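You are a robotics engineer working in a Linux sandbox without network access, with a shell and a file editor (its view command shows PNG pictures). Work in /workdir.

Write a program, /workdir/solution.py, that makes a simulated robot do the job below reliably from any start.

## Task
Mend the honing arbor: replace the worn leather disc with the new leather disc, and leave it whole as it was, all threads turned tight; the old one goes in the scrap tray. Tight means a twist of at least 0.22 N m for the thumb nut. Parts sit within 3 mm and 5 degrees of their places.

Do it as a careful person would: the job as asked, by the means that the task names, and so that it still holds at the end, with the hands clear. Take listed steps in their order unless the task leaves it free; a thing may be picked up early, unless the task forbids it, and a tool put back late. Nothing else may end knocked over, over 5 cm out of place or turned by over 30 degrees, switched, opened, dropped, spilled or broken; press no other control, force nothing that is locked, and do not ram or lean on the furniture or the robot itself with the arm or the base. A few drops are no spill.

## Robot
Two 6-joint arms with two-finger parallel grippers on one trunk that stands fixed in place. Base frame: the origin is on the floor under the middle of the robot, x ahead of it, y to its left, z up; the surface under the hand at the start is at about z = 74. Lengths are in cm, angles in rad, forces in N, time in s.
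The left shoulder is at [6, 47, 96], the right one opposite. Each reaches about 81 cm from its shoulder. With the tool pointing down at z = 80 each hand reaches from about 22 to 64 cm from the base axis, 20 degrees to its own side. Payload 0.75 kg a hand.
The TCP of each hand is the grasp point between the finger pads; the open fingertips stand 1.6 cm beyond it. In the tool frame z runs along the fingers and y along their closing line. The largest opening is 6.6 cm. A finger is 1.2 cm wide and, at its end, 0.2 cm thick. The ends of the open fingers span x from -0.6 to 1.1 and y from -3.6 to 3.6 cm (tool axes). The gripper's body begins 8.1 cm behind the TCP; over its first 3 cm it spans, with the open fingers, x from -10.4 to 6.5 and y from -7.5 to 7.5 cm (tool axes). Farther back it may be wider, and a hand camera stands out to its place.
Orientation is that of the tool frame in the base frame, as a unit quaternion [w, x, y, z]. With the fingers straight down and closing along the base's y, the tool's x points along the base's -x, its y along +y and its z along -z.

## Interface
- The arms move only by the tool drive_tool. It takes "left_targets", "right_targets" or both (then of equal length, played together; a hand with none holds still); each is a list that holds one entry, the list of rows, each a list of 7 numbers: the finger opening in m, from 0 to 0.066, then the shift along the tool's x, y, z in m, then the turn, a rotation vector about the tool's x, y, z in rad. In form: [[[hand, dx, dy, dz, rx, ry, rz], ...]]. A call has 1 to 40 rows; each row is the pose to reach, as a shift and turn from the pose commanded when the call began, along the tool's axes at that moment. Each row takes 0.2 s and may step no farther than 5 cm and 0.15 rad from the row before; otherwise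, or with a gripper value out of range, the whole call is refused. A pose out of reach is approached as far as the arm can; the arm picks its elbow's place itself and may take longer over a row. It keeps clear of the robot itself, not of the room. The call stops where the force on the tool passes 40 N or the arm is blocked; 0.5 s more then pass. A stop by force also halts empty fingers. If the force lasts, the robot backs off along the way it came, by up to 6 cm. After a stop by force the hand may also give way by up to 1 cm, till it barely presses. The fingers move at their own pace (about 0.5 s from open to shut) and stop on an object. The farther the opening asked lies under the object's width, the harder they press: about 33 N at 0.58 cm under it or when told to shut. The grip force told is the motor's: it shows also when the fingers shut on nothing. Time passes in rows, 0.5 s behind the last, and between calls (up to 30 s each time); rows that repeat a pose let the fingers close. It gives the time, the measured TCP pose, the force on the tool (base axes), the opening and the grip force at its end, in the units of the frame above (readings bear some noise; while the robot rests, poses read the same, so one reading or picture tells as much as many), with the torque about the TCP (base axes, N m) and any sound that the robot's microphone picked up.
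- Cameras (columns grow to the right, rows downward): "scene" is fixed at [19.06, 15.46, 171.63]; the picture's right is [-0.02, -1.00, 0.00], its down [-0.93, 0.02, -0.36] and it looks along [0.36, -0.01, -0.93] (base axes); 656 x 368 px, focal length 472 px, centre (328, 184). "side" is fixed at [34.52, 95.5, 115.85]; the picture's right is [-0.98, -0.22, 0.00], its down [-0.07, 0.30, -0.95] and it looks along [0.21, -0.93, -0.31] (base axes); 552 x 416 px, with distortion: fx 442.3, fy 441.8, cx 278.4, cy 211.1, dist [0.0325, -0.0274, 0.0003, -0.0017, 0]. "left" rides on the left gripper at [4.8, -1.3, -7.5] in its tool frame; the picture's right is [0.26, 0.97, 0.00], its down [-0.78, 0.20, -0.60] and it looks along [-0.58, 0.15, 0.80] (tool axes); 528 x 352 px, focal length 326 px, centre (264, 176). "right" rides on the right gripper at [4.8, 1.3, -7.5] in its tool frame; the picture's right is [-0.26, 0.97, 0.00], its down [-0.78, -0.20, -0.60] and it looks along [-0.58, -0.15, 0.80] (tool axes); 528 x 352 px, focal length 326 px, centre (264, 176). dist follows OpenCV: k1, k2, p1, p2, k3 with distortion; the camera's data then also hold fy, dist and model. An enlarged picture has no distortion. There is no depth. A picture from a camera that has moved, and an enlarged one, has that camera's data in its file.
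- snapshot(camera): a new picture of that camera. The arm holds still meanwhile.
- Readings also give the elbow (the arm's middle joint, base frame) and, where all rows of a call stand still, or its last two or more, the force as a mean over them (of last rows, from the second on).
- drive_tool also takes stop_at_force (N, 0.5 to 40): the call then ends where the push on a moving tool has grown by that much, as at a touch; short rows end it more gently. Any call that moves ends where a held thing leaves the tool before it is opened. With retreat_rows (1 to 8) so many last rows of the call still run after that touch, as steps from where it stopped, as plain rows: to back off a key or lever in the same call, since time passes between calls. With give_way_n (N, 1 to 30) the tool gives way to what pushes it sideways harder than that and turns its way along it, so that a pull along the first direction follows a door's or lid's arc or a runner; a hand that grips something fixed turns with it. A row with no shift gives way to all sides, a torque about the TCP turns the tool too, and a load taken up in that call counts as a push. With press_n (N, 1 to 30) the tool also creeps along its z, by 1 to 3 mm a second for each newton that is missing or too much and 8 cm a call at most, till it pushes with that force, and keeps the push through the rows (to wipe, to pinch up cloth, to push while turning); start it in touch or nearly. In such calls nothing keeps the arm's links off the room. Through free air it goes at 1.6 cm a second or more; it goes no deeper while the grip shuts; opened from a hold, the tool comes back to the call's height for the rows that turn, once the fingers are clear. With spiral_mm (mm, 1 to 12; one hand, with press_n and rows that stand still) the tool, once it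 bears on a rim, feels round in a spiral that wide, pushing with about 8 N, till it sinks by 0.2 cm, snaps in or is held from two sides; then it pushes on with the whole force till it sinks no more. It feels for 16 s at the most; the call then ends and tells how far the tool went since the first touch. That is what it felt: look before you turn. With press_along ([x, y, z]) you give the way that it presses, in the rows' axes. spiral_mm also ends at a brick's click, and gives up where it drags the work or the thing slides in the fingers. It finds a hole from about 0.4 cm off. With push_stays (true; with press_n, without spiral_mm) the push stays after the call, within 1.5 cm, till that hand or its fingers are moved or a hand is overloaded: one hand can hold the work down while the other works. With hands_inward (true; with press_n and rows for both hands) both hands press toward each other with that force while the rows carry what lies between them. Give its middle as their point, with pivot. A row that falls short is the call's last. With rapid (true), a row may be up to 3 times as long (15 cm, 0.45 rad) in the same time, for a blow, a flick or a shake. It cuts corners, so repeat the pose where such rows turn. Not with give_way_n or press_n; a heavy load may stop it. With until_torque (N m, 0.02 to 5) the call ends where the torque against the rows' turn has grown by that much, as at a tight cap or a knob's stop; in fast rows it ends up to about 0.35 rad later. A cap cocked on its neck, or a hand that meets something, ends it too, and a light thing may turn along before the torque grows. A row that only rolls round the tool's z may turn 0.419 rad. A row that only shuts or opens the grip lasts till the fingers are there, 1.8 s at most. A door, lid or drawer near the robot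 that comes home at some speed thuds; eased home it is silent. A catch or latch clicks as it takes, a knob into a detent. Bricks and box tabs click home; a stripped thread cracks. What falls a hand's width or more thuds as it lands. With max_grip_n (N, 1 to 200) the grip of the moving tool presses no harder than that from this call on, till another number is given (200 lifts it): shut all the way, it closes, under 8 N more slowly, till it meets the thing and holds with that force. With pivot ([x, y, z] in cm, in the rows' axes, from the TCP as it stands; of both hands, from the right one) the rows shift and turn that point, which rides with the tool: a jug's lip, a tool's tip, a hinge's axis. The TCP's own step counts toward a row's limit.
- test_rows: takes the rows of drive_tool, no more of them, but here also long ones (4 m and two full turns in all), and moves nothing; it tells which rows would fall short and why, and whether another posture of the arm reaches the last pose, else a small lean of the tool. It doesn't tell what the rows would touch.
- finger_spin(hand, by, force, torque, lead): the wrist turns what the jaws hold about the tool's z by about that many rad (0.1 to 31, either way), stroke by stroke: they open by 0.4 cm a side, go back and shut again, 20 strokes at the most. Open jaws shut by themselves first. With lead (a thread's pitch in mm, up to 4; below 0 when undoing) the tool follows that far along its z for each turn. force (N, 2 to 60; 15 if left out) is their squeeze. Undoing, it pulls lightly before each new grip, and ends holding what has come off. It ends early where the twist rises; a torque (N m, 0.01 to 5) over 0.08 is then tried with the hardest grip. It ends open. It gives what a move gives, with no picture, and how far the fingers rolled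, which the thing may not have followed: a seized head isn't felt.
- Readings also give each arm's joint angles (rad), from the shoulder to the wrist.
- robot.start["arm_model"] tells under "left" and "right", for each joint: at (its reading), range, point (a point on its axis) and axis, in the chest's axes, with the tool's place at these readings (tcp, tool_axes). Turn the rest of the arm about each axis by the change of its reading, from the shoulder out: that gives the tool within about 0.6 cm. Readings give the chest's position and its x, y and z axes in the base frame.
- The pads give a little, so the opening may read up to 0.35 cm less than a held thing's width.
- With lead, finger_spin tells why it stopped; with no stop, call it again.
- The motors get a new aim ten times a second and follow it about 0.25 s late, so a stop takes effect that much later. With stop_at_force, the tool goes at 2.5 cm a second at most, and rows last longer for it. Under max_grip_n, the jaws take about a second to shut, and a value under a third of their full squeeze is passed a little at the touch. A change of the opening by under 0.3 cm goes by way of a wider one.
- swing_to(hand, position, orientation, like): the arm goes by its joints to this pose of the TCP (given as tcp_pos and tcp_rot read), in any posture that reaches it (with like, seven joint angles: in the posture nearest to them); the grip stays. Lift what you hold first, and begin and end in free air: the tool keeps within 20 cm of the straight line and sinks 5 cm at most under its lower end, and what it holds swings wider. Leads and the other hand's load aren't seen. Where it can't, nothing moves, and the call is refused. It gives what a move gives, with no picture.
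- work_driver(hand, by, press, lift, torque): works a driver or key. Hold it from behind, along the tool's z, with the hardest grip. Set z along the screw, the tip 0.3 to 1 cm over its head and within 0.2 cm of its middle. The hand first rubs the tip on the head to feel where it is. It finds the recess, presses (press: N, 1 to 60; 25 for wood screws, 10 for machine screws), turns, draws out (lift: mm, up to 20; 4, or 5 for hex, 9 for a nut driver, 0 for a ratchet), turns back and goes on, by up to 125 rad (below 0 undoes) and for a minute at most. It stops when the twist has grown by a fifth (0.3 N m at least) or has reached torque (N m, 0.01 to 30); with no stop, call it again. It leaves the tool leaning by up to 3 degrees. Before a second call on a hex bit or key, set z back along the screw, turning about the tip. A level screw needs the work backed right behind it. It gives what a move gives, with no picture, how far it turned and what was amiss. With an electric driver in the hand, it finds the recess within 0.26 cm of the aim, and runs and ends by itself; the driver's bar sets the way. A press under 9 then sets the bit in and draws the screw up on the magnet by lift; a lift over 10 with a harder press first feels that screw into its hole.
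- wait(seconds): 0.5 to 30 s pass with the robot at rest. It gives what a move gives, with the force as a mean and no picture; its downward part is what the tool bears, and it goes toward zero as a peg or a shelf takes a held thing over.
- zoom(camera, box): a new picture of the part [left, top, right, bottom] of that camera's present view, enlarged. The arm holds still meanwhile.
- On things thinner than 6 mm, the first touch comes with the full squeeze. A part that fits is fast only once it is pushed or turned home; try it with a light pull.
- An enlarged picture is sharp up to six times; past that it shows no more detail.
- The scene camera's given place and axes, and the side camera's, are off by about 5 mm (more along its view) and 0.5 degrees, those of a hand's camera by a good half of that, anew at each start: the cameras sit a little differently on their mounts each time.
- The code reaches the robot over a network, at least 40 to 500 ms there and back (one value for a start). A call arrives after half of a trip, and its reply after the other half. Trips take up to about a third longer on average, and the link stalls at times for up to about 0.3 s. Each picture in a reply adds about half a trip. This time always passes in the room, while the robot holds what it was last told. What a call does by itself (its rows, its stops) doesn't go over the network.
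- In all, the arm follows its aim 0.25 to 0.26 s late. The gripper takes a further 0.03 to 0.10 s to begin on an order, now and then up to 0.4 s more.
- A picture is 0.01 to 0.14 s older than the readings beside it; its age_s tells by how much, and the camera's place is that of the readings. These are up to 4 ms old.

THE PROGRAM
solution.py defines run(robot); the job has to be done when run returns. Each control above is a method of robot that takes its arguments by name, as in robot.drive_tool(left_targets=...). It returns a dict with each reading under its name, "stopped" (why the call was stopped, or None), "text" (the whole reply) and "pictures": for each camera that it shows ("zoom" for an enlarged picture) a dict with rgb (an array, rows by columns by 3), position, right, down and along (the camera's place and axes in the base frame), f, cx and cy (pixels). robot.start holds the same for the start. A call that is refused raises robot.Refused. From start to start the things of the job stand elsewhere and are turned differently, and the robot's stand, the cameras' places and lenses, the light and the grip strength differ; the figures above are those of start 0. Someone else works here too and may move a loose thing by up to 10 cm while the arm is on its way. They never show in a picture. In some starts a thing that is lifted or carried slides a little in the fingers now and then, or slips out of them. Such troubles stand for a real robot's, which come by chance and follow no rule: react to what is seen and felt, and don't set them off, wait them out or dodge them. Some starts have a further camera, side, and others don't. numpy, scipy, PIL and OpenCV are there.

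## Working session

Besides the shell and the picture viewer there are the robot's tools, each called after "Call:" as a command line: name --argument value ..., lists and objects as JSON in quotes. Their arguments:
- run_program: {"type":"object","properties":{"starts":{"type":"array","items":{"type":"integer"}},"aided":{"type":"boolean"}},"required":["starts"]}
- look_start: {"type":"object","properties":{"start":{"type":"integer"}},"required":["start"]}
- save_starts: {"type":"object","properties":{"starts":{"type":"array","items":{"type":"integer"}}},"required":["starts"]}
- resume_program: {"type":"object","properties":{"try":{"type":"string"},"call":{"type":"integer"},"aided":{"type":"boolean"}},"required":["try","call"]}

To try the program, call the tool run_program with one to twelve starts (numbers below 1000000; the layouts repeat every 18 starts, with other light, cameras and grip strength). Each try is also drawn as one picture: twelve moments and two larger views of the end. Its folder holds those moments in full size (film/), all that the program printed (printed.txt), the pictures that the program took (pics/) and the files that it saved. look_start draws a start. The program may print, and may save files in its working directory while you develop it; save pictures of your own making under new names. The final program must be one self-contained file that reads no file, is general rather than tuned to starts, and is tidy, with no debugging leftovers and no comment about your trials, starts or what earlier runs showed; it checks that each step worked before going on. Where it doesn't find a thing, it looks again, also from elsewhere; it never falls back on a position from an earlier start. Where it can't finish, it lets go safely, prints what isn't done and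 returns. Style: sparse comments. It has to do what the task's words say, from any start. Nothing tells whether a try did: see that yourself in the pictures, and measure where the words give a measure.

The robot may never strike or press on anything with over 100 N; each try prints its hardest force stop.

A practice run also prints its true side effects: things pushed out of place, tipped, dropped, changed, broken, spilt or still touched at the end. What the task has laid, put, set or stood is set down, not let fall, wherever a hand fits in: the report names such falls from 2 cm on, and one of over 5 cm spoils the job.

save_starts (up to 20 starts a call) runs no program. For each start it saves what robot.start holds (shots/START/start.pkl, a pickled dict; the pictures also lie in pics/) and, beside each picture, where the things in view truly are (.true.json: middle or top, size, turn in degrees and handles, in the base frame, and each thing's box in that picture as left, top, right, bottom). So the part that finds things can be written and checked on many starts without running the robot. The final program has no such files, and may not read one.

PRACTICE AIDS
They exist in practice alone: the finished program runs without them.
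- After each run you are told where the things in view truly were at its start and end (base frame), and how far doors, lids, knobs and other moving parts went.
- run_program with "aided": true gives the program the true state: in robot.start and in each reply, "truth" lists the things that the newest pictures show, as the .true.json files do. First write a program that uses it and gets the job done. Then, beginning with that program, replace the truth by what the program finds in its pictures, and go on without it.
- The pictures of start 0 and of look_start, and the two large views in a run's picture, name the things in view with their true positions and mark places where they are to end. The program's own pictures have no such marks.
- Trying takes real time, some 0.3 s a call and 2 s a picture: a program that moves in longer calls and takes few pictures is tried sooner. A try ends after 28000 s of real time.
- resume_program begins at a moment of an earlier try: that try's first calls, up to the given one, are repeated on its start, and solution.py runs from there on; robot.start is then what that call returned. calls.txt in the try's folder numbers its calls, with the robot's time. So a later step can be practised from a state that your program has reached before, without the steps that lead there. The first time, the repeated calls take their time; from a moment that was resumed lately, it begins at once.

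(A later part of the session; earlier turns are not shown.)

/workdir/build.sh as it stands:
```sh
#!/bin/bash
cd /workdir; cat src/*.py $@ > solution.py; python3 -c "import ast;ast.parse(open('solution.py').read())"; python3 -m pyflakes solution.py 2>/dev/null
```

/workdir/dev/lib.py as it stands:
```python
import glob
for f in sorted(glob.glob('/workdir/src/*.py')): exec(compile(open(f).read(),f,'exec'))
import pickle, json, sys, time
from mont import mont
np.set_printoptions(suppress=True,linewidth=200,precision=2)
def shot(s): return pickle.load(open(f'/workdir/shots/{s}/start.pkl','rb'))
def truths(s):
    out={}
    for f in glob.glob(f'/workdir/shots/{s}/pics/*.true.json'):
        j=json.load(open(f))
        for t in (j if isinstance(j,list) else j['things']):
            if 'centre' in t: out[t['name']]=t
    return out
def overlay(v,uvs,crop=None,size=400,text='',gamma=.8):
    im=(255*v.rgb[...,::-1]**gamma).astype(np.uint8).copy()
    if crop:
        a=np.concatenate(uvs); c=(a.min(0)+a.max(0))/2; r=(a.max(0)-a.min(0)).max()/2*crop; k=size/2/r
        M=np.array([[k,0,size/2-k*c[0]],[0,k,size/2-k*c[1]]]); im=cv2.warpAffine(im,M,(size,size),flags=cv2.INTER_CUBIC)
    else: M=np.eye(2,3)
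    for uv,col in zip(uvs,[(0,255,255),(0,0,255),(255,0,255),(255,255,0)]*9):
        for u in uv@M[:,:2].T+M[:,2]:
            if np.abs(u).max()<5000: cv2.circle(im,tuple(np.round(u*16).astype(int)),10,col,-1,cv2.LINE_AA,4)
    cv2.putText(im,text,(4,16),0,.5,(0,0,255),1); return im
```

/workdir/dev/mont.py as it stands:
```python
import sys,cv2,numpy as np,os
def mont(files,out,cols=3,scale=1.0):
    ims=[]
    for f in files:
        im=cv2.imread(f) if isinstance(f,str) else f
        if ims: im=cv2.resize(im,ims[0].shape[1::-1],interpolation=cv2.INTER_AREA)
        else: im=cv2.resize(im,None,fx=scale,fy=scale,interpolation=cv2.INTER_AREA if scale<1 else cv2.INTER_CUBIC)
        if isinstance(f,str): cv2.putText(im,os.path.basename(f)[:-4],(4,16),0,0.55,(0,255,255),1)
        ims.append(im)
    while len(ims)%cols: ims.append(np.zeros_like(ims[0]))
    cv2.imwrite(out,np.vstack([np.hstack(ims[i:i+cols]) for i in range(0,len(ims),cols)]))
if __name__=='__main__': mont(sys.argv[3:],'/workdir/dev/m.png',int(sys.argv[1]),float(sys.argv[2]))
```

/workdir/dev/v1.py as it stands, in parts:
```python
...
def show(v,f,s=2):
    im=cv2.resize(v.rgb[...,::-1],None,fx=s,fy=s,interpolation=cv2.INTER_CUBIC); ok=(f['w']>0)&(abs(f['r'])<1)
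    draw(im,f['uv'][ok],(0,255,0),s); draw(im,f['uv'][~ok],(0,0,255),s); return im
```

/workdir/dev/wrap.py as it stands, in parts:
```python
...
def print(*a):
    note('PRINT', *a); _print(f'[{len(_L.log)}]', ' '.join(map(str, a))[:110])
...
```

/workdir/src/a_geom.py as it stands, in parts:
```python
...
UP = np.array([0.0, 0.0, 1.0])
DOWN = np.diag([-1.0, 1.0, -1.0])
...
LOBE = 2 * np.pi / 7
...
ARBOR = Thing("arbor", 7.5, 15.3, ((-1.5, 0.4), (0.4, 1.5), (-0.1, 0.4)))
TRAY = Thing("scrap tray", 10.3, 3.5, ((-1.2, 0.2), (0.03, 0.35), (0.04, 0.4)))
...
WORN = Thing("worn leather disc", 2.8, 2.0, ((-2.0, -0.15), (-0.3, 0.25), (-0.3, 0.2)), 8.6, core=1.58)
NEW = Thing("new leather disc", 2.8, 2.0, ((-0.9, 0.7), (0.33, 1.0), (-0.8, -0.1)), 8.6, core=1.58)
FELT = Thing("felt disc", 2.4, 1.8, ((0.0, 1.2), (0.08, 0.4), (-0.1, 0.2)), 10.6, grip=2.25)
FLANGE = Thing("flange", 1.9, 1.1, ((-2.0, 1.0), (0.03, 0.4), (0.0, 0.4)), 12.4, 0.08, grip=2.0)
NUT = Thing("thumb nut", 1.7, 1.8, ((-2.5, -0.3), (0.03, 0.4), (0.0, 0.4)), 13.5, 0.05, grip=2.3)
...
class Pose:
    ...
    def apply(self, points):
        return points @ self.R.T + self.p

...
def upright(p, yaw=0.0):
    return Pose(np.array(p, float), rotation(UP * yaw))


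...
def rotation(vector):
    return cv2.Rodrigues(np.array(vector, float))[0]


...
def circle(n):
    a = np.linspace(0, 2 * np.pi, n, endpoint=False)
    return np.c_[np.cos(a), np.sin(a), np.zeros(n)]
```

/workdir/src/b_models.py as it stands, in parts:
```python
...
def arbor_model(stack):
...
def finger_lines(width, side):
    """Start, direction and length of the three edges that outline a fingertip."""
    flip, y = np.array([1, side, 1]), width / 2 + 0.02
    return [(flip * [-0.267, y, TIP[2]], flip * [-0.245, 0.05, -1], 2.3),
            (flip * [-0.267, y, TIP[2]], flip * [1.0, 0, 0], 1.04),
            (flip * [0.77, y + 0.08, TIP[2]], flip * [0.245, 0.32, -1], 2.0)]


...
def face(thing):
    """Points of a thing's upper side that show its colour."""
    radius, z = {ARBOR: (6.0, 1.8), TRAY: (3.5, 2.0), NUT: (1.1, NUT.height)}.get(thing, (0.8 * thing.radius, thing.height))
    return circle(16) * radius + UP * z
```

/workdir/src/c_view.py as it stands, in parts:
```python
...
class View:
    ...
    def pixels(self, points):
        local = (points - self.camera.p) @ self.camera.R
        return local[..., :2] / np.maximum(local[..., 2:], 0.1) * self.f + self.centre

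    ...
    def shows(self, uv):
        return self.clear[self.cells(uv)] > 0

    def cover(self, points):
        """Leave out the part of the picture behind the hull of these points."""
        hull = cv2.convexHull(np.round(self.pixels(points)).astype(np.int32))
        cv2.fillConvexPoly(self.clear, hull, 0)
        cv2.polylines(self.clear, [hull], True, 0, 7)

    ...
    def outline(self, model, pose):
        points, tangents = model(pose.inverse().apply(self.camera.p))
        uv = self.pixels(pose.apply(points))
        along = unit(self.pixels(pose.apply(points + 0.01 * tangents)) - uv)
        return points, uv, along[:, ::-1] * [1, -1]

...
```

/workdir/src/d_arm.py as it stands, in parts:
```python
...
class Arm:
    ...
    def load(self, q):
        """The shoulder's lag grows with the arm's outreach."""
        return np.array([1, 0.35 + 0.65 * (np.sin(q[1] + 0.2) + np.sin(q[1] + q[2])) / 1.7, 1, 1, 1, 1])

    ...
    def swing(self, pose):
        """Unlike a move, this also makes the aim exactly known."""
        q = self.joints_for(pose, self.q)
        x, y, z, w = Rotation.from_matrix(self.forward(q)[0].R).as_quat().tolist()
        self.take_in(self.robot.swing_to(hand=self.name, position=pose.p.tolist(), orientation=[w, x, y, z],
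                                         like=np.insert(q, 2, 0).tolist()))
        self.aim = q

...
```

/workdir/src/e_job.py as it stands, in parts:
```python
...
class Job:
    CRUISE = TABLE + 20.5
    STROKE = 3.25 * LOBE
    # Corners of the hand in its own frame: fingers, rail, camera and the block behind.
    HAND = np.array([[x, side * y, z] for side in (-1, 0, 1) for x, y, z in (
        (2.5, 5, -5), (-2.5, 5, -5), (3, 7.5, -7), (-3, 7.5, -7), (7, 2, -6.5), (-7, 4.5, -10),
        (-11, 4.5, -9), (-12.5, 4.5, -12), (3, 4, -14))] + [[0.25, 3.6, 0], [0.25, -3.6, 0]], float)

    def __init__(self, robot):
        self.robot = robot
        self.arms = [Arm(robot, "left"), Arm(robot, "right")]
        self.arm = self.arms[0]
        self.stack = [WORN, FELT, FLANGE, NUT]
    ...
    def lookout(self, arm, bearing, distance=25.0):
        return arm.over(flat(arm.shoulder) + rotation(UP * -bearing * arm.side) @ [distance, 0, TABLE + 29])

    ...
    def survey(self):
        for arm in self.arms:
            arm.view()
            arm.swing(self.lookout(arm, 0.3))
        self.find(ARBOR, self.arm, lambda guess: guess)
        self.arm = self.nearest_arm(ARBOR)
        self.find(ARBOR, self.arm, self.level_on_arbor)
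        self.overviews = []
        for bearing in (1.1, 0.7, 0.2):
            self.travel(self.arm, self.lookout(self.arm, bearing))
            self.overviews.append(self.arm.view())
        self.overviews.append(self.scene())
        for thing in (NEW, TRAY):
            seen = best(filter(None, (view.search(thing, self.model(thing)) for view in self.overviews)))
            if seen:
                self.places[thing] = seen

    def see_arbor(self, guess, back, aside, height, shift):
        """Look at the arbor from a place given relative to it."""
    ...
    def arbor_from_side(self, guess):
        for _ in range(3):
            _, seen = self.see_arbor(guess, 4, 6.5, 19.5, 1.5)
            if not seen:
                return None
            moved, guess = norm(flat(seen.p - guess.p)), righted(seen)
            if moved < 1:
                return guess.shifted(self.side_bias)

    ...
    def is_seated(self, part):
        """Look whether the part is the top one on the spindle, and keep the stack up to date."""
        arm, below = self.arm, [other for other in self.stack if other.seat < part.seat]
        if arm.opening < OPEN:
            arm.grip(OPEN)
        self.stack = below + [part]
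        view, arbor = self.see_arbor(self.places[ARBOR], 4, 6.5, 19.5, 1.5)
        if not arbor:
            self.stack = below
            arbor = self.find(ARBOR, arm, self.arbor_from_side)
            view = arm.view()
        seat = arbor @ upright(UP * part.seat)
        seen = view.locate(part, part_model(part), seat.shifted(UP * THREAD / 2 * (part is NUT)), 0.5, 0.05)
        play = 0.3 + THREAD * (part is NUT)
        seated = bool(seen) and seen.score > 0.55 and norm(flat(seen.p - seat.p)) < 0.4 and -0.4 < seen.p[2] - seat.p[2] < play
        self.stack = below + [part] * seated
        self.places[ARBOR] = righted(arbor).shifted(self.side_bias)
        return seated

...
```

Call:
run_program --starts '[1,0,9]' --aided true

```text
start 1: the program ran to its end; ended at 32 s after 19 calls; force stops 0; side effects: none; picture: runs/009_start1/film.png
truly, at the start (base frame, cm): arbor foot middle [43.4, 12.3, 81.5], turned -61.0 degrees; reeded disc middle [43.4, 12.3, 80.1], turned -61.0 degrees; brass spacer middle [43.4, 12.3, 81.8], turned -61.0 degrees; leather disc middle [54.0, 40.4, 75.9], turned -35.0 degrees; felt disc middle [43.4, 12.3, 85.5], turned -61.0 degrees; flange middle [43.4, 12.3, 86.9], turned -61.0 degrees; thumb nut middle [43.4, 12.3, 88.4], turned -61.0 degrees; worn leather disc middle [43.4, 12.3, 83.6], turned -61.0 degrees; scrap tray top [49.9, -13.3, 74.4], turned -95.0 degrees; scrap tray middle [49.9, -13.3, 75.7], turned -95.0 degrees
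truly, at the end (base frame, cm): arbor foot middle [43.4, 12.3, 81.5], turned -61.0 degrees; reeded disc middle [43.4, 12.3, 80.1], turned -61.0 degrees; brass spacer middle [43.4, 12.3, 81.8], turned -61.0 degrees; leather disc middle [54.0, 40.4, 75.9], turned -35.0 degrees; felt disc middle [43.4, 12.3, 85.5], turned -61.0 degrees; flange middle [43.4, 12.3, 86.9], turned -61.0 degrees; thumb nut middle [43.4, 12.3, 88.4], turned -61.0 degrees; worn leather disc middle [43.4, 12.3, 83.6], turned -61.0 degrees; scrap tray top [49.9, -13.3, 74.4], turned -95.0 degrees; scrap tray middle [49.9, -13.3, 75.7], turned -95.0 degrees; disc board middle [53.3, 38.4, 74.4], turned -87.0 degrees
ke_off
    if arm.part is None and self.is_seated(part):
                            ~~~~~~~~~~~~~~^^^^^^
  File "solution.py", line 808, in is_seated
    self.stack = below + [part] * seated
                         ~~~~~~~^~~~~~~~
TypeError: can't multiply sequence by non-int of type 'numpy.bool'

real 45 cpu 7 sim 31.5

start 0: the program ran to its end; ended at 31 s after 19 calls; force stops 0; side effects: none; picture: runs/009_start0/film.png
truly, at the start (base frame, cm): arbor foot middle [48.2, 21.4, 81.5], turned -91.0 degrees; reeded disc middle [48.2, 21.4, 80.1], turned -91.0 degrees; brass spacer middle [48.2, 21.4, 81.8], turned -91.0 degrees; leather disc middle [44.0, 42.8, 75.6], turned 67.0 degrees; felt disc middle [48.2, 21.4, 85.5], turned -91.0 degrees; flange middle [48.2, 21.4, 86.9], turned -91.0 degrees; thumb nut middle [48.2, 21.4, 88.4], turned -91.0 degrees; worn leather disc middle [48.2, 21.4, 83.6], turned -91.0 degrees; scrap tray top [49.1, -1.3, 74.4], turned -104.0 degrees; scrap tray middle [49.1, -1.3, 75.7], turned -104.0 degrees
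truly, at the end (base frame, cm): arbor foot middle [48.2, 21.4, 81.5], turned -91.0 degrees; reeded disc middle [48.2, 21.4, 80.1], turned -91.0 degrees; brass spacer middle [48.2, 21.4, 81.8], turned -91.0 degrees; leather disc middle [44.0, 42.8, 75.6], turned 67.0 degrees; felt disc middle [48.2, 21.4, 85.5], turned -91.0 degrees; flange middle [48.2, 21.4, 86.9], turned -91.0 degrees; thumb nut middle [48.2, 21.4, 88.4], turned -91.0 degrees; worn leather disc middle [48.2, 21.4, 83.6], turned -91.0 degrees; scrap tray top [49.1, -1.3, 74.4], turned -104.0 degrees; scrap tray middle [49.1, -1.3, 75.7], turned -104.0 degrees; disc board middle [56.1, 45.5, 74.4], turned -83.0 degrees
ke_off
    if arm.part is None and self.is_seated(part):
                            ~~~~~~~~~~~~~~^^^^^^
  File "solution.py", line 808, in is_seated
    self.stack = below + [part] * seated
                         ~~~~~~~^~~~~~~~
TypeError: can't multiply sequence by non-int of type 'numpy.bool'

real 43 cpu 7 sim 30.4

start 9: the program ran to its end; ended at 32 s after 19 calls; force stops 0; side effects: none; picture: runs/009_start9/film.png
truly, at the start (base frame, cm): arbor foot middle [47.4, 4.5, 81.5], turned -60.0 degrees; reeded disc middle [47.4, 4.5, 80.1], turned -60.0 degrees; brass spacer middle [47.4, 4.5, 81.8], turned -60.0 degrees; leather disc middle [47.5, 35.6, 75.9], turned 117.0 degrees; felt disc middle [47.4, 4.5, 85.5], turned -60.0 degrees; flange middle [47.4, 4.5, 86.9], turned -60.0 degrees; thumb nut middle [47.4, 4.5, 88.4], turned -60.0 degrees; worn leather disc middle [47.4, 4.5, 83.6], turned -60.0 degrees; scrap tray top [54.4, -18.7, 74.4], turned -83.0 degrees; disc board middle [56.5, 31.0, 74.4], turned -90.0 degrees
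truly, at the end (base frame, cm): arbor foot middle [47.4, 4.5, 81.5], turned -60.0 degrees; reeded disc middle [47.4, 4.5, 80.1], turned -60.0 degrees; brass spacer middle [47.4, 4.5, 81.8], turned -60.0 degrees; leather disc middle [47.5, 35.6, 75.9], turned 117.0 degrees; felt disc middle [47.4, 4.5, 85.5], turned -60.0 degrees; flange middle [47.4, 4.5, 86.9], turned -60.0 degrees; thumb nut middle [47.4, 4.5, 88.4], turned -60.0 degrees; worn leather disc middle [47.4, 4.5, 83.6], turned -60.0 degrees; scrap tray top [54.4, -18.7, 74.4], turned -83.0 degrees; scrap tray middle [54.4, -18.7, 75.7], turned -83.0 degrees; disc board middle [56.5, 31.0, 74.4], turned -90.0 degrees
ke_off
    if arm.part is None and self.is_seated(part):
                            ~~~~~~~~~~~~~~^^^^^^
  File "solution.py", line 808, in is_seated
    self.stack = below + [part] * seated
                         ~~~~~~~^~~~~~~~
TypeError: can't multiply sequence by non-int of type 'numpy.bool'

real 43 cpu 9 sim 31.3
```

```bash
cd /workdir; cat runs/009_start9/notes.txt; cat > dev/show.py <<'E'
# usage: show.py RUN [lo hi] [thing-substring] [crop]
from lib import *
import os
def pics(run):
    start,log=pickle.load(open(f'/workdir/runs/{run}/log.pkl','rb'))
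    files=sorted((f for f in glob.glob(f'/workdir/runs/{run}/pics/*.png') if not os.path.basename(f).startswith('000')),key=lambda f:int(os.path.basename(f).split('_')[0]))
    idx=[i+1 for i,(n,k,r) in enumerate(log) if r['pictures']]
    assert len(idx)==len(files),(len(idx),len(files))
    return {i:dict(list(log[i-1][2]['pictures'].values())[0],file=f) for i,f in zip(idx,files)},log
def notes(run): return pickle.load(open(f'/workdir/runs/{run}/notes.pkl','rb'))
def view_of(P,n):
    p=P[n['n']]; v=View(dict(p,rgb=cv2.imread(p['file'])[...,::-1])); v.camera=Pose(*n['cam'])
    v.clear=np.unpackbits(n['clear'])[:v.clear.size].reshape(v.clear.shape); return v
THINGS={t.name:t for t in (ARBOR,TRAY,WORN,NEW,FELT,FLANGE,NUT)}
if __name__=='__main__':
    ims=[]; lo,hi=int(sys.argv[2]),int(sys.argv[3]); sub=sys.argv[4] if len(sys.argv)>4 else ''; crop=float(sys.argv[5]) if len(sys.argv)>5 else None
    for run in sys.argv[1].split(','):
        P,_=pics(run); N=[n for n in notes(run) if lo<=n['n']<=hi and sub in n['thing']]
        for i in sorted({n['n'] for n in N}|({i for i in P if lo<=i<=hi} if not sub else set())):
            ns=[n for n in N if n['n']==i and len(n['uv'])]
            if crop and not ns: continue
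            v=View(dict(P[i],rgb=cv2.imread(P[i]['file'])[...,::-1]))
            ims.append(overlay(v,[n['uv'] for n in ns],crop,300,f'{run[9:]}:{i} '+' '.join(f"{n['thing'][:3]} {n['score']*n['ok']:.2f}" for n in ns)))
    print(len(ims)); ims=ims[:20 if crop else 12]
    mont(ims,'/workdir/dev/m.png',min(len(ims),5 if crop else 3),1 if crop or len(ims)<7 else .8)
E
cd dev; python3 show.py 009_start9 0 99
```

```text
[0 0s] == survey
[5 4s] search arbor None | true [47.4, 4.5, 81.5] y-60 t0
[6 4s] search arbor [47.33 4.05 72.4 ] tilt [-0.2 -0. ] s 0.80 mid [47.29 4.05 87.3 ] | true [47.4, 4.5, 81.5] y-60 t0
[7 9s] move l [41.1 10.5 96. ] err [0.11 -0.02 -0.1 ] lean 7
[8 9s] locate arbor [47. 3.41 74.56] tilt [1.2 4. ] s 0.93 mid [47.32 4.45 89.43] | true [47.4, 4.5, 81.5] y-60 t0
[8 9s] skew [3.63 2.02 -0. ] mount [-0.29 0.04 0.16] 1.0
[9 11s] move l [41.1 11.3 96. ] err [-0.09 -0.01 -0.28] lean 3
[10 11s] locate arbor [47.54 4.99 74.3 ] tilt [0.1 -0.1] s 0.94 mid [47.56 4.96 89.2 ] | true [47.4, 4.5, 81.5] y-60 t0
[10 11s] skew [3.63 1.88 0. ] mount [-0.29 0.04 0.16] 1.0
[11 14s] move l [17.3 24.7 103. ] err [0.01 0.01 0.21] lean 1
[13 17s] move l [25.1 30.9 103. ] err [-0.08 -0.12 0.01] lean 0
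[15 20s] move l [30.5 42. 103. ] err [-0.15 -0. -0.05] lean 0
[17 20s] search new leather disc None | true [47.5, 35.6, 75.9] y117 t0
[17 20s] search new leather disc None | true [47.5, 35.6, 75.9] y117 t0
[17 20s] search new leather disc [47.72 36.57 74.47] tilt [-0.4 0.5] s 1.00 mid [47.71 36.58 75.47] | true [47.5, 35.6, 75.9] y117 t0
[17 20s] search new leather disc [47.46 35.63 73.67] tilt [0.3 0.7] s 1.00 mid [47.46 35.64 74.67] | true [47.5, 35.6, 75.9] y117 t0
[17 20s] search scrap tray [55.97 -16.13 74.25] tilt [-0.8 -1.3] s 0.97 mid [55.95 -16.17 76. ] | true [54.4, -18.7, 75.7] y-83 t0
[17 20s] search scrap tray None | true [54.4, -18.7, 75.7] y-83 t0
[17 20s] search scrap tray None | true [54.4, -18.7, 75.7] y-83 t0
[17 20s] search scrap tray None | true [54.4, -18.7, 75.7] y-83 t0
[17 20s] == take_off thumb nut
[18 31s] move l [40.1 3.2 93.8] err [0. -0.04 -0.19] lean 4
[19 31s] locate arbor [47.03 4.98 74.5 ] tilt [-0.2 -0.3] s 0.95 mid [46.99 4.9 89.4 ] | true [47.4, 4.5, 81.5] y-60 t0
[19 31s] locate thumb nut [46.43 4.99 88.48] tilt [-1.2 0.3] s 0.61 mid [46.41 5. 89.38] | true [47.4, 4.5, 88.4] y-60 t0
[19 31s] Traceback (most recent call last):
  File "solution.py", line 1155, in run
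    try: _run(_L)
         ~~~~^^^^
  File "solution.py", line 1091, in run
    Job(robot).mend()
    ~~~~~~~~~~~~~~~^^
  File "solution.py", line 664, in mend
    if not self.attempt(step, *arguments):
           ~~~~~~~~~~~~^^^^^^^^^^^^^^^^^^
  File "solution.py", line 673, in attempt
    step(*arguments)
    ~~~~^^^^^^^^^^^^
  File "solution.py", line 1126, in g
    r = f(self, *a, **k)
  File "solution.py", line 939, in take_off
    if arm.part is None and self.is_seated(part):
                            ~~~~~~~~~~~~~~^^^^^^
  File "solution.py", line 808, in is_seated
    self.stack = below + [part] * seated
                         ~~~~~~~^~~~~~~~
TypeError: can't multiply sequence by non-int of type 'numpy.bool'

11
```

View /workdir/dev/m.png

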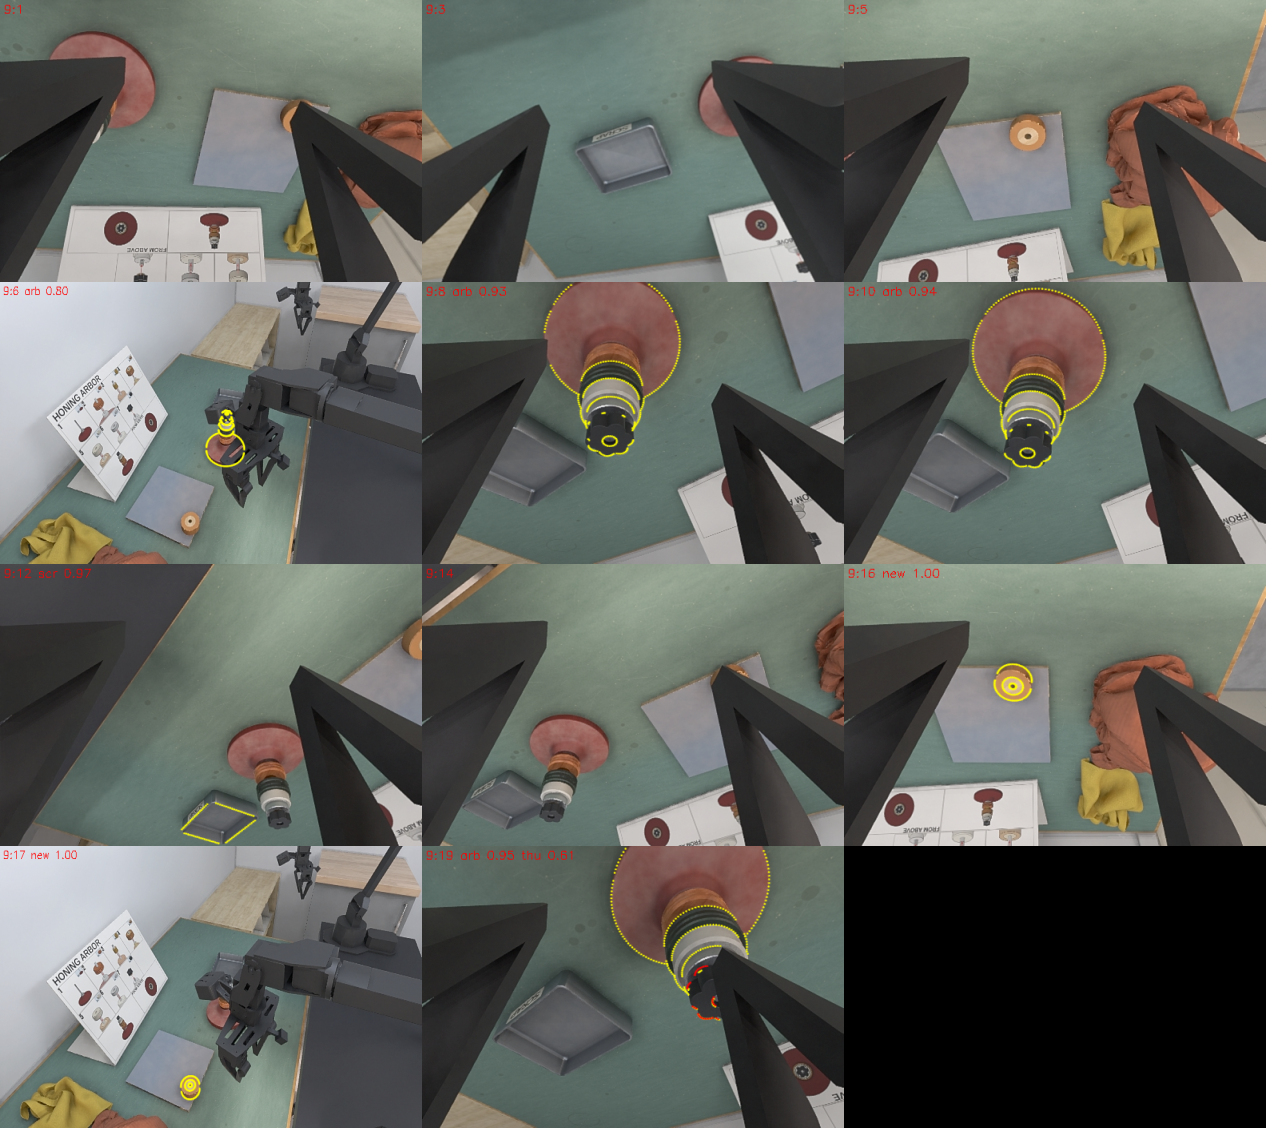

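```bash
cd /workdir/dev && cat > t12.py <<'E'
from lib import *
class R: pass
r=R(); r.start=shot(1); a=Arm(r,'left')
def vis(back,aside,h,part,stack,lean=0):
    v=View(r.start['pictures']['left']); tool=Pose(np.array([-back,-aside,h]),rotation([0,-lean,0])@DOWN); v.camera=tool@a.given_mount
    w=2*part.radius if part else 6.6
    for side in(-1,1): v.cover(tool.apply(np.array([s0+s*way for s0,way,_ in finger_lines(w,side)[::2] for s in (0,7)])))
    if part: v.cover(tool.apply(np.vstack([circle(24)*part.radius+[.25,0,part.grip-z] for z in (0,part.height)])))
    pts,uv,_=v.outline(arbor_model(stack),upright([0,0,0])); s=v.shows(uv)
    top=v.pixels(circle(16)*1.2+UP*14.9)
    return s[pts[:,2]<3].mean(), s[pts[:,2]>3].mean(), v.shows(top).mean()
for h in (19.5,21,23):
  for back in (-1,0,1,2):
    for aside in (5.5,7,8.5):
        print(h,back,aside,np.array(vis(back,aside,h,NEW,[])),np.array(vis(back,aside,h,NUT,[NEW,FELT,FLANGE])),np.array(vis(back,aside,h,None,[NEW,FELT,FLANGE,NUT])),np.array(vis(back,aside,h,NEW,[],.12)))
E
python3 t12.py
```

```text
19.5 -1 5.5 [0.2  0.57 1.  ] [0.22 0.96 1.  ] [0.47 0.91 1.  ] [0.18 0.62 1.  ]
19.5 -1 7 [0.24 0.71 1.  ] [0.24 1.   1.  ] [0.48 0.99 1.  ] [0.21 0.68 1.  ]
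19.5 -1 8.5 [0.27 0.94 1.  ] [0.26 1.   1.  ] [0.49 1.   1.  ] [0.25 0.71 1.  ]
19.5 0 5.5 [0.21 0.69 0.56] [0.24 0.81 0.88] [0.52 0.88 0.69] [0.2  0.61 0.81]
19.5 0 7 [0.24 0.78 0.81] [0.22 0.96 1.  ] [0.53 0.84 0.75] [0.23 0.67 1.  ]
19.5 0 8.5 [0.28 0.86 1.  ] [0.25 1.   1.  ] [0.52 0.84 0.88] [0.26 0.81 1.  ]
19.5 1 5.5 [0.24 0.39 0.31] [0.27 0.66 0.56] [0.57 0.77 0.56] [0.21 0.49 0.5 ]
19.5 1 7 [0.25 0.54 0.5 ] [0.26 0.8  0.62] [0.58 0.74 0.5 ] [0.23 0.86 0.62]
19.5 1 8.5 [0.28 0.78 0.62] [0.27 0.85 0.81] [0.59 0.69 0.5 ] [0.27 0.92 0.81]
19.5 2 5.5 [0.27 0.19 0.  ] [0.34 0.46 0.25] [0.62 0.77 0.31] [0.25 0.4  0.25]
19.5 2 7 [0.27 0.32 0.25] [0.3  0.55 0.38] [0.64 0.68 0.06] [0.24 0.45 0.38]
19.5 2 8.5 [0.29 0.45 0.31] [0.31 0.68 0.5 ] [0.67 0.57 0.25] [0.28 0.73 0.5 ]
21 -1 5.5 [0.19 0.55 0.88] [0.24 0.95 1.  ] [0.47 0.95 1.  ] [0.19 0.61 1.  ]
21 -1 7 [0.22 0.67 1.  ] [0.25 0.99 1.  ] [0.46 0.99 1.  ] [0.21 0.67 1.  ]
21 -1 8.5 [0.26 0.81 1.  ] [0.3 1.  1. ] [0.48 1.   1.  ] [0.24 0.68 1.  ]
21 0 5.5 [0.21 0.67 0.62] [0.25 0.91 1.  ] [0.52 0.94 0.88] [0.18 0.6  0.81]
21 0 7 [0.23 0.79 1.  ] [0.24 1.   1.  ] [0.52 0.92 1.  ] [0.21 0.66 1.  ]
21 0 8.5 [0.28 0.86 1.  ] [0.27 1.   1.  ] [0.54 0.95 1.  ] [0.25 0.74 1.  ]
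21 1 5.5 [0.23 0.47 0.38] [0.27 0.72 0.69] [0.55 0.86 0.75] [0.19 0.47 0.56]
21 1 7 [0.24 0.67 0.62] [0.25 0.85 0.81] [0.57 0.83 0.56] [0.21 0.71 1.  ]
21 1 8.5 [0.29 0.82 0.75] [0.27 0.96 1.  ] [0.6  0.78 0.62] [0.26 0.9  1.  ]
21 2 5.5 [0.27 0.19 0.19] [0.34 0.52 0.38] [0.62 0.81 0.62] [0.23 0.49 0.38]
21 2 7 [0.27 0.32 0.38] [0.32 0.68 0.5 ] [0.64 0.73 0.25] [0.23 0.68 0.56]
21 2 8.5 [0.29 0.53 0.5 ] [0.31 0.8  0.62] [0.66 0.64 0.38] [0.27 0.87 0.69]
23 -1 5.5 [0.19 0.57 0.81] [0.27 0.93 1.  ] [0.47 0.93 1.  ] [0.17 0.55 1.  ]
23 -1 7 [0.19 0.66 1.  ] [0.27 0.95 1.  ] [0.46 0.95 1.  ] [0.2  0.61 1.  ]
23 -1 8.5 [0.25 0.75 1.  ] [0.31 1.   1.  ] [0.48 1.   1.  ] [0.24 0.66 1.  ]
23 0 5.5 [0.2  0.49 0.56] [0.27 0.95 1.  ] [0.52 1.   1.  ] [0.18 0.6  0.81]
23 0 7 [0.21 0.79 1.  ] [0.28 1.   1.  ] [0.51 1.   1.  ] [0.21 0.64 1.  ]
23 0 8.5 [0.26 0.86 1.  ] [0.32 1.   1.  ] [0.53 1.   1.  ] [0.23 0.71 1.  ]
23 1 5.5 [0.23 0.36 0.44] [0.28 0.76 1.  ] [0.55 0.96 1.  ] [0.19 0.43 0.56]
23 1 7 [0.22 0.68 0.69] [0.26 1.   1.  ] [0.56 0.93 0.81] [0.21 0.67 1.  ]
23 1 8.5 [0.27 0.81 1.  ] [0.28 1.   1.  ] [0.58 0.9  0.94] [0.25 0.77 1.  ]
23 2 5.5 [0.24 0.21 0.25] [0.32 0.64 0.56] [0.59 0.93 0.81] [0.23 0.29 0.44]
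23 2 7 [0.27 0.53 0.44] [0.32 0.78 0.69] [0.63 0.83 0.69] [0.21 0.79 0.69]
23 2 8.5 [0.29 0.69 0.62] [0.31 0.86 0.88] [0.65 0.79 0.56] [0.25 0.9  1.  ]
```

```bash
cd /workdir && python3 - <<'E'
j=open('src/e_job.py').read()
j=j.replace('self.see_arbor(guess, 4, 6.5, 19.5, 1.5)','self.see_arbor(guess, *self.BESIDE, 1.5)').replace('self.places[ARBOR], 4, 6.5, 19.5, 1.5)','self.places[ARBOR], *self.BESIDE, 1.5)')
j=j.replace('    STROKE = 3.25 * LOBE\n','    STROKE = 3.25 * LOBE\n    BESIDE = -0.3, 8.0, 19.5\n')
j=j.replace('below + [part] * seated','below + [part] if seated else below').replace('(1.1, 0.7, 0.2)','(1.2, 0.85, 0.45)')
j=j.replace('arm.swing(self.lookout(arm, 0.3))','arm.swing(self.lookout(arm, 0.8 if arm is self.arm else 0.3))')
open('src/e_job.py','w').write(j)
E
sed -i 's/return circle(16) \* radius + UP \* z/return circle(32) * radius + UP * z/' src/b_models.py; ./build.sh dev/wrap.py
```

```text
(no output)
```

Call:
run_program --starts '[1,0,9]' --aided true

```text
start 1: the program ran to its end; ended at 150 s after 66 calls; force stops 0; side effects: none; picture: runs/010_start1/film.png
truly, at the start (base frame, cm): arbor foot middle [43.4, 12.3, 81.5], turned -61.0 degrees; reeded disc middle [43.4, 12.3, 80.1], turned -61.0 degrees; brass spacer middle [43.4, 12.3, 81.8], turned -61.0 degrees; leather disc middle [54.0, 40.4, 75.9], turned -35.0 degrees; felt disc middle [43.4, 12.3, 85.5], turned -61.0 degrees; flange middle [43.4, 12.3, 86.9], turned -61.0 degrees; thumb nut middle [43.4, 12.3, 88.4], turned -61.0 degrees; worn leather disc middle [43.4, 12.3, 83.6], turned -61.0 degrees; scrap tray top [49.9, -13.3, 74.4], turned -95.0 degrees; scrap tray middle [49.9, -13.3, 75.7], turned -95.0 degrees
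truly, at the end (base frame, cm): arbor foot middle [43.4, 12.3, 81.5], turned -61.0 degrees; reeded disc middle [43.4, 12.3, 80.1], turned -61.0 degrees; brass spacer middle [43.4, 12.3, 81.8], turned -61.0 degrees; leather disc middle [54.0, 40.4, 75.9], turned -35.0 degrees; felt disc middle [43.4, 12.3, 85.5], turned -63.0 degrees; flange middle [43.4, 12.3, 86.9], turned -53.0 degrees; thumb nut middle [43.4, 12.2, 89.3], turned -107.0 degrees; worn leather disc middle [43.4, 12.3, 83.6], turned -66.0 degrees; scrap tray top [49.9, -13.3, 74.4], turned -95.0 degrees; scrap tray middle [49.9, -13.3, 75.7], turned -95.0 degrees; disc board middle [53.3, 38.4, 74.4], turned -87.0 degrees; arbor leaflet middle [81.7, 6.5, 87.3], turned -85.0 degrees
[56] Trouble: the fingers missed the thumb nut
[56] Trouble: row 1 steps farther than a row can; nothing moved
[64] Trouble: a pose is out of the left arm's reach
[64] Trouble: a pose is out of the left arm's reach
[64] Not done: take off the thumb nut; take off the flange; take off the felt disc; take off the worn leather disc;
[64] Trouble: a pose is out of the left arm's reach
[64] Trouble: a pose is out of the left arm's reach
[64] Trouble: a pose is out of the left arm's reach
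[64] Trouble: a pose is out of the left arm's reach
real 203 cpu 9 sim 150.3

start 0: the program ran to its end; ended at 56 s after 35 calls; force stops 0; side effects: hone felt is still touched; picture: runs/010_start0/film.png
truly, at the start (base frame, cm): arbor foot middle [48.2, 21.4, 81.5], turned -91.0 degrees; reeded disc middle [48.2, 21.4, 80.1], turned -91.0 degrees; brass spacer middle [48.2, 21.4, 81.8], turned -91.0 degrees; leather disc middle [44.0, 42.8, 75.6], turned 67.0 degrees; felt disc middle [48.2, 21.4, 85.5], turned -91.0 degrees; flange middle [48.2, 21.4, 86.9], turned -91.0 degrees; thumb nut middle [48.2, 21.4, 88.4], turned -91.0 degrees; worn leather disc middle [48.2, 21.4, 83.6], turned -91.0 degrees; scrap tray top [49.1, -1.3, 74.4], turned -104.0 degrees; scrap tray middle [49.1, -1.3, 75.7], turned -104.0 degrees
truly, at the end (base frame, cm): arbor foot middle [46.8, 22.4, 84.8], turned -93.0 degrees; reeded disc middle [46.7, 22.4, 83.4], turned -93.0 degrees; brass spacer middle [46.8, 22.4, 85.1], turned -93.0 degrees; leather disc middle [44.0, 42.8, 75.6], turned 67.0 degrees; felt disc middle [47.0, 22.2, 88.8], turned -93.0 degrees; flange middle [47.1, 22.2, 90.3], turned -93.0 degrees; thumb nut middle [47.2, 22.1, 91.7], turned -93.0 degrees; worn leather disc middle [46.9, 22.3, 86.9], turned -93.0 degrees; scrap tray top [49.1, -1.3, 74.4], turned -104.0 degrees; scrap tray middle [49.1, -1.3, 75.7], turned -104.0 degrees; disc board middle [56.1, 45.5, 74.4], turned -83.0 degrees; arbor leaflet middle [88.0, 19.0, 87.3], turned -90.0 degrees
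[30] Trouble: there is no free place for the worn leather disc
[32] Trouble: there is no free place for the worn leather disc
[33] Trouble: there is no free place for the worn leather disc
[34] Trouble: there is no free place for the worn leather disc
[34] Not done: take off the worn leather disc; put on the new leather disc; put on the felt disc; put on the flange
[34] Trouble: there is no free place for the worn leather disc
[34] Trouble: there is no free place for the worn leather disc
[34] Trouble: there is no free place for the worn leather disc
[34] Trouble: there is no free place for the worn leather disc
real 84 cpu 9 sim 56.0

start 9: the program ran to its end; ended at 55 s after 34 calls; force stops 0; side effects: hone leather is still touched; picture: runs/010_start9/film.png
truly, at the start (base frame, cm): arbor foot middle [47.4, 4.5, 81.5], turned -60.0 degrees; reeded disc middle [47.4, 4.5, 80.1], turned -60.0 degrees; brass spacer middle [47.4, 4.5, 81.8], turned -60.0 degrees; leather disc middle [47.5, 35.6, 75.9], turned 117.0 degrees; felt disc middle [47.4, 4.5, 85.5], turned -60.0 degrees; flange middle [47.4, 4.5, 86.9], turned -60.0 degrees; thumb nut middle [47.4, 4.5, 88.4], turned -60.0 degrees; worn leather disc middle [47.4, 4.5, 83.6], turned -60.0 degrees; scrap tray top [54.4, -18.7, 74.4], turned -83.0 degrees; disc board middle [56.5, 31.0, 74.4], turned -90.0 degrees
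truly, at the end (base frame, cm): arbor foot middle [47.4, 4.5, 81.5], turned -60.0 degrees; reeded disc middle [47.4, 4.5, 80.1], turned -60.0 degrees; brass spacer middle [47.4, 4.5, 81.8], turned -60.0 degrees; leather disc middle [47.6, 35.9, 78.6], turned 117.0 degrees; felt disc middle [47.4, 4.5, 85.5], turned -60.0 degrees; flange middle [47.4, 4.5, 86.9], turned -60.0 degrees; thumb nut middle [47.4, 4.5, 88.4], turned -60.0 degrees; worn leather disc middle [47.4, 4.5, 83.6], turned -60.0 degrees; scrap tray top [54.4, -18.7, 74.4], turned -83.0 degrees; disc board middle [56.5, 31.0, 74.4], turned -90.0 degrees; orange t-shirt middle [54.1, 57.7, 78.3], its own corners (two of the hem, then the upper outer ends) [[55.0, 48.3, 74.4], [52.4, 58.7, 74.2], [66.9, 49.7, 75.1], [47.5, 51.2, 74.1]], the middle of its top edge [57.4, 68.7, 74.4], 12% lying open; duster middle [80.7, 54.2, 75.8], its own corners [[86.6, 59.9, 74.3], [90.9, 52.2, 74.7], [67.0, 49.0, 74.1], [83.8, 61.5, 74.9]], 31% lying open; arbor leaflet middle [85.5, 18.0, 87.3], turned -84.0 degrees; scrap tray middle [54.4, -18.7, 75.7], turned -83.0 degrees
[33] Trouble: there is no free place for the new leather disc
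[33] Trouble: there is no free place for the new leather disc
[33] Trouble: there is no free place for the new leather disc
[33] Trouble: there is no free place for the new leather disc
[33] Not done: put on the new leather disc; put on the felt disc; put on the flange; put on the thumb nut; tighten 
[33] Trouble: there is no free place for the new leather disc
[33] Trouble: there is no free place for the new leather disc
[33] Trouble: there is no free place for the new leather disc
[33] Trouble: there is no free place for the new leather disc
real 69 cpu 11 sim 55.1
```

```bash
cd /workdir; sed -n '/take_off/,$p' runs/010_start1/notes.txt | cut -c1-170 | head -75; sed -n '/take_off/,$p' runs/010_start0/notes.txt | grep -v move| cut -c1-150 | head -24; sed -n '/take_off/,$p' runs/010_start9/notes.txt | grep -v move| cut -c1-150 | head -28
```

```text
[16 20s] == take_off thumb nut
[17 32s] move l [38.5 6.7 93.4] err [0.09 0.06 -0.09] lean 0
[18 32s] locate arbor [44.34 12.86 73.93] tilt [-0.1 -0.4] s 0.89 mid [44.32 12.76 88.83] | true [43.4, 12.3, 81.5] y-61 t0
[18 32s] locate thumb nut [43.99 12.66 87.79] tilt [0.7 -0.9] s 0.63 mid [44. 12.65 88.69] | true [43.4, 12.3, 88.4] y-61 t0
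[19 35s] move l [44. 13.1 92.6] err [-0.03 0.07 -0.38] lean 0
[20 35s] locate arbor [43.9 12.95 73.98] tilt [0.1 -0.2] s 0.85 mid [43.92 12.91 88.88] | true [43.4, 12.3, 81.5] y-61 t0
[21 37s] move l [43.9 12.9 89.8] err [-0. 0.01 0.08] lean 0
[21 37s] trim [-0. 0.01 0.08]
[22 39s] grip 0.000 3.380
[24 45s] trim [-0.02 -0.11 0.18]
[25 47s] grip 0.000 3.320
[28 56s] nudge [5.4 0. 0. ] got [0.1 8.1 -0.7 9. 0.7] lags [-40. -7. -2. 2. -3. 4.]
[29 58s] nudge [0. -7.8 -1.7] got [0.1 -0.3 -0.1 -11. 0. ] lags [-40. -7. -1. 2. -4. 4.]
[29 58s] trim [0.02 0.07 -0.09]
[30 60s] grip 0.000 3.390
[32 67s] trim [0.02 -0.05 0.13]
[33 69s] grip 0.000 3.380
[36 79s] nudge [8.8 0. 0. ] got [-0.2 6.9 0.5 6.9 1.5] lags [-40. -5. -1. 2. -4. 4.]
[36 79s] trim [-0.09 -0.04 0.08]
[37 80s] grip 0.000 3.330
[39 89s] trim [-0.01 0.08 0.24]
[40 90s] grip 0.000 3.330
[43 100s] nudge [8.7 0. 0. ] got [-0.1 6. 0.4 2.9 1.1] lags [-40. -4. -1. 2. -4. 4.]
[43 100s] trim [-0.03 -0.02 0.12]
[44 102s] grip 0.000 3.180
[47 112s] nudge [5.6 0. 0. ] got [-2.3 6.5 0.1 4.5 -2.6] lags [-40. -4. -1. 2. -4. 4.]
[47 112s] trim [0. 0. -0.05]
[48 113s] grip 0.000 3.050
[50 121s] trim [-0.1 0.04 0.04]
[51 125s] grip 0.000 3.080
[54 135s] nudge [5.5 0. 0. ] got [-0.6 2.7 1.1 1.7 -6.1] lags [-40. -3. -1. 2. -4. 4.]
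[54 135s] trim [0.01 0.02 0.12]
[55 136s] grip 0.000 3.590
[56 137s] grip 6.600 6.590
[56 137s] PRINT Trouble: the fingers missed the thumb nut
[56 137s] == take_off thumb nut
[56 137s] PRINT Trouble: row 1 steps farther than a row can; nothing moved
[56 137s] == take_off thumb nut
[58 142s] move l [38.8 6.8 93.5] err [3. 7.26 -5.06] lean 3
[59 142s] locate arbor None | true [43.4, 12.3, 81.5] y-61 t0
[61 146s] move l [38.8 6.8 93.5] err [5.72 5.06 -3.18] lean 2
[62 146s] locate arbor None | true [43.4, 12.3, 81.5] y-61 t0
[63 146s] search arbor None | true [43.4, 12.3, 81.5] y-61 t0
[64 146s] search arbor [43.37 12.25 73.67] tilt [0. -0.4] s 0.77 mid [43.38 12.15 88.57] | true [43.4, 12.3, 81.5] y-61 t0
[64 146s] PRINT Trouble: a pose is out of the left arm's reach
[64 146s] == take_off thumb nut
[64 146s] PRINT Trouble: a pose is out of the left arm's reach
[64 146s] PRINT Not done: take off the thumb nut; take off the flange; take off the felt disc; take off the worn leather disc; put on the new leather disc; put on the fel
[64 146s] == withdraw left
[64 146s] PRINT Trouble: a pose is out of the left arm's reach
[64 146s] == withdraw left
[64 146s] PRINT Trouble: a pose is out of the left arm's reach
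[64 146s] == withdraw left
[64 146s] PRINT Trouble: a pose is out of the left arm's reach
[64 146s] == withdraw left
[64 146s] PRINT Trouble: a pose is out of the left arm's reach
[64 146s] == withdraw right
[65 150s] move r [29.9 -39.6 103. ] err [-0.15 -0.02 0. ] lean 0
[16 20s] == take_off thumb nut
[18 31s] locate arbor [48.44 21.77 73.81] tilt [0. -0.5] s 0.88 mid [48.44 21.63 88.7 ] | true [48.2, 21.4, 81.5] y-91 t0
[18 31s] locate thumb nut [48.04 21.32 87.85] tilt [-0.4 0.4] s 0.77 mid [48.04 21.32 88.75] | true [48.2, 21.4, 88.4] y-91 t0
[18 31s] == take_off flange
[20 33s] locate arbor [48.34 21.73 73.93] tilt [0.2 -0.6] s 0.80 mid [48.39 21.58 88.83] | true [48.2, 21.4, 81.5] y-91 t0
[20 33s] locate flange None | true [48.2, 21.4, 86.9] y-91 t0
[20 33s] == take_off felt disc
[22 36s] locate arbor [48.27 21.71 74.02] tilt [0.4 -0.5] s 0.78 mid [48.37 21.58 88.92] | true [48.2, 21.4, 81.5] y-91 t0
[22 36s] locate felt disc None | true [48.2, 21.4, 85.5] y-91 t0
[22 36s] == take_off worn leather disc
[24 38s] locate arbor [48.29 21.71 74.02] tilt [0.4 -0.5] s 0.75 mid [48.39 21.59 88.92] | true [48.2, 21.4, 81.5] y-91 t0
[24 38s] locate worn leather disc [48.45 21.71 82.27] tilt [0.6 0.2] s 0.61 mid [48.46 21.72 83.27] | true [48.2, 21.4, 83.6] y-91 t0
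[26 41s] locate arbor [48.25 21.66 74.01] tilt [0.4 -0.1] s 0.68 mid [48.34 21.64 88.91] | true [48.2, 21.4, 81.5] y-91 t0
[27 44s] trim [0.06 0.04 0.02]
[28 46s] grip 0.000 5.470
[30 50s] locate worn leather disc None | true [47.5, 21.9, 85.1] y-93 t2
[30 50s] locate worn leather disc None | true [47.5, 21.9, 85.1] y-93 t2
[30 50s] == park left right
[30 50s] PRINT Trouble: there is no free place for the worn leather disc
[30 50s] == take_off worn leather disc
[32 52s] locate worn leather disc None | true [46.9, 22.3, 86.9] y-93 t4
[32 52s] locate worn leather disc None | true [46.9, 22.3, 86.9] y-93 t4
[32 52s] == park left right
[32 52s] PRINT Trouble: there is no free place for the worn leather disc
[16 19s] == take_off thumb nut
[18 32s] locate arbor [46.88 4.78 74.38] tilt [0.1 0. ] s 0.84 mid [46.92 4.79 89.28] | true [47.4, 4.5, 81.5] y-60 t0
[18 32s] locate thumb nut [46.53 4.67 88.33] tilt [0.2 -0.5] s 0.56 mid [46.53 4.66 89.23] | true [47.4, 4.5, 88.4] y-60 t0
[18 32s] == take_off flange
[20 34s] locate arbor [46.9 4.81 74.37] tilt [0.1 0. ] s 0.76 mid [46.92 4.81 89.27] | true [47.4, 4.5, 81.5] y-60 t0
[20 34s] locate flange None | true [47.4, 4.5, 86.9] y-60 t0
[20 34s] == take_off felt disc
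[22 36s] locate arbor [46.82 4.87 74.59] tilt [0.1 -0.4] s 0.79 mid [46.84 4.77 89.49] | true [47.4, 4.5, 81.5] y-60 t0
[22 36s] locate felt disc None | true [47.4, 4.5, 85.5] y-60 t0
[22 36s] == take_off worn leather disc
[24 38s] locate arbor [46.8 4.86 74.62] tilt [0.1 -0.4] s 0.73 mid [46.81 4.75 89.52] | true [47.4, 4.5, 81.5] y-60 t0
[24 38s] locate worn leather disc None | true [47.4, 4.5, 83.6] y-60 t0
[24 38s] == put_on new leather disc
[24 38s] == pick_up left new leather disc
[24 38s] grasp [0.21 0. ]
[26 43s] locate new leather disc [47.69 36.26 74.97] tilt [0.1 -0.6] s 1.00 mid [47.69 36.25 75.97] | true [47.5, 35.6, 75.9] y117 t0
[26 43s] grasp [0.21 0. ]
[28 45s] locate new leather disc [47.68 36.21 74.95] tilt [0. -0.5] s 1.00 mid [47.68 36.2 75.94] | true [47.5, 35.6, 75.9] y117 t0
[29 48s] trim [-0.18 0.03 -0.14]
[30 48s] locate new leather disc [47.65 35.9 75.03] tilt [-0.1 -1. ] s 0.96 mid [47.65 35.88 76.03] | true [47.5, 35.6, 75.9] y117 t0
[31 50s] grip 0.000 5.320
[33 52s] locate new leather disc [47.72 36.16 77.75] tilt [0.1 -0.9] s 0.98 mid [47.73 36.15 78.75] | true [47.6, 35.9, 78.6] y117 t0
[33 52s] == park left
[33 52s] PRINT Trouble: there is no free place for the new leather disc
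[33 52s] == put_on new leather disc
[33 52s] == park left
[33 52s] PRINT Trouble: there is no free place for the new leather disc
[33 52s] == put_on new leather disc
```

```bash
cd /workdir/dev; python3 show.py 010_start0,010_start9 19 29
```

```text
9
```

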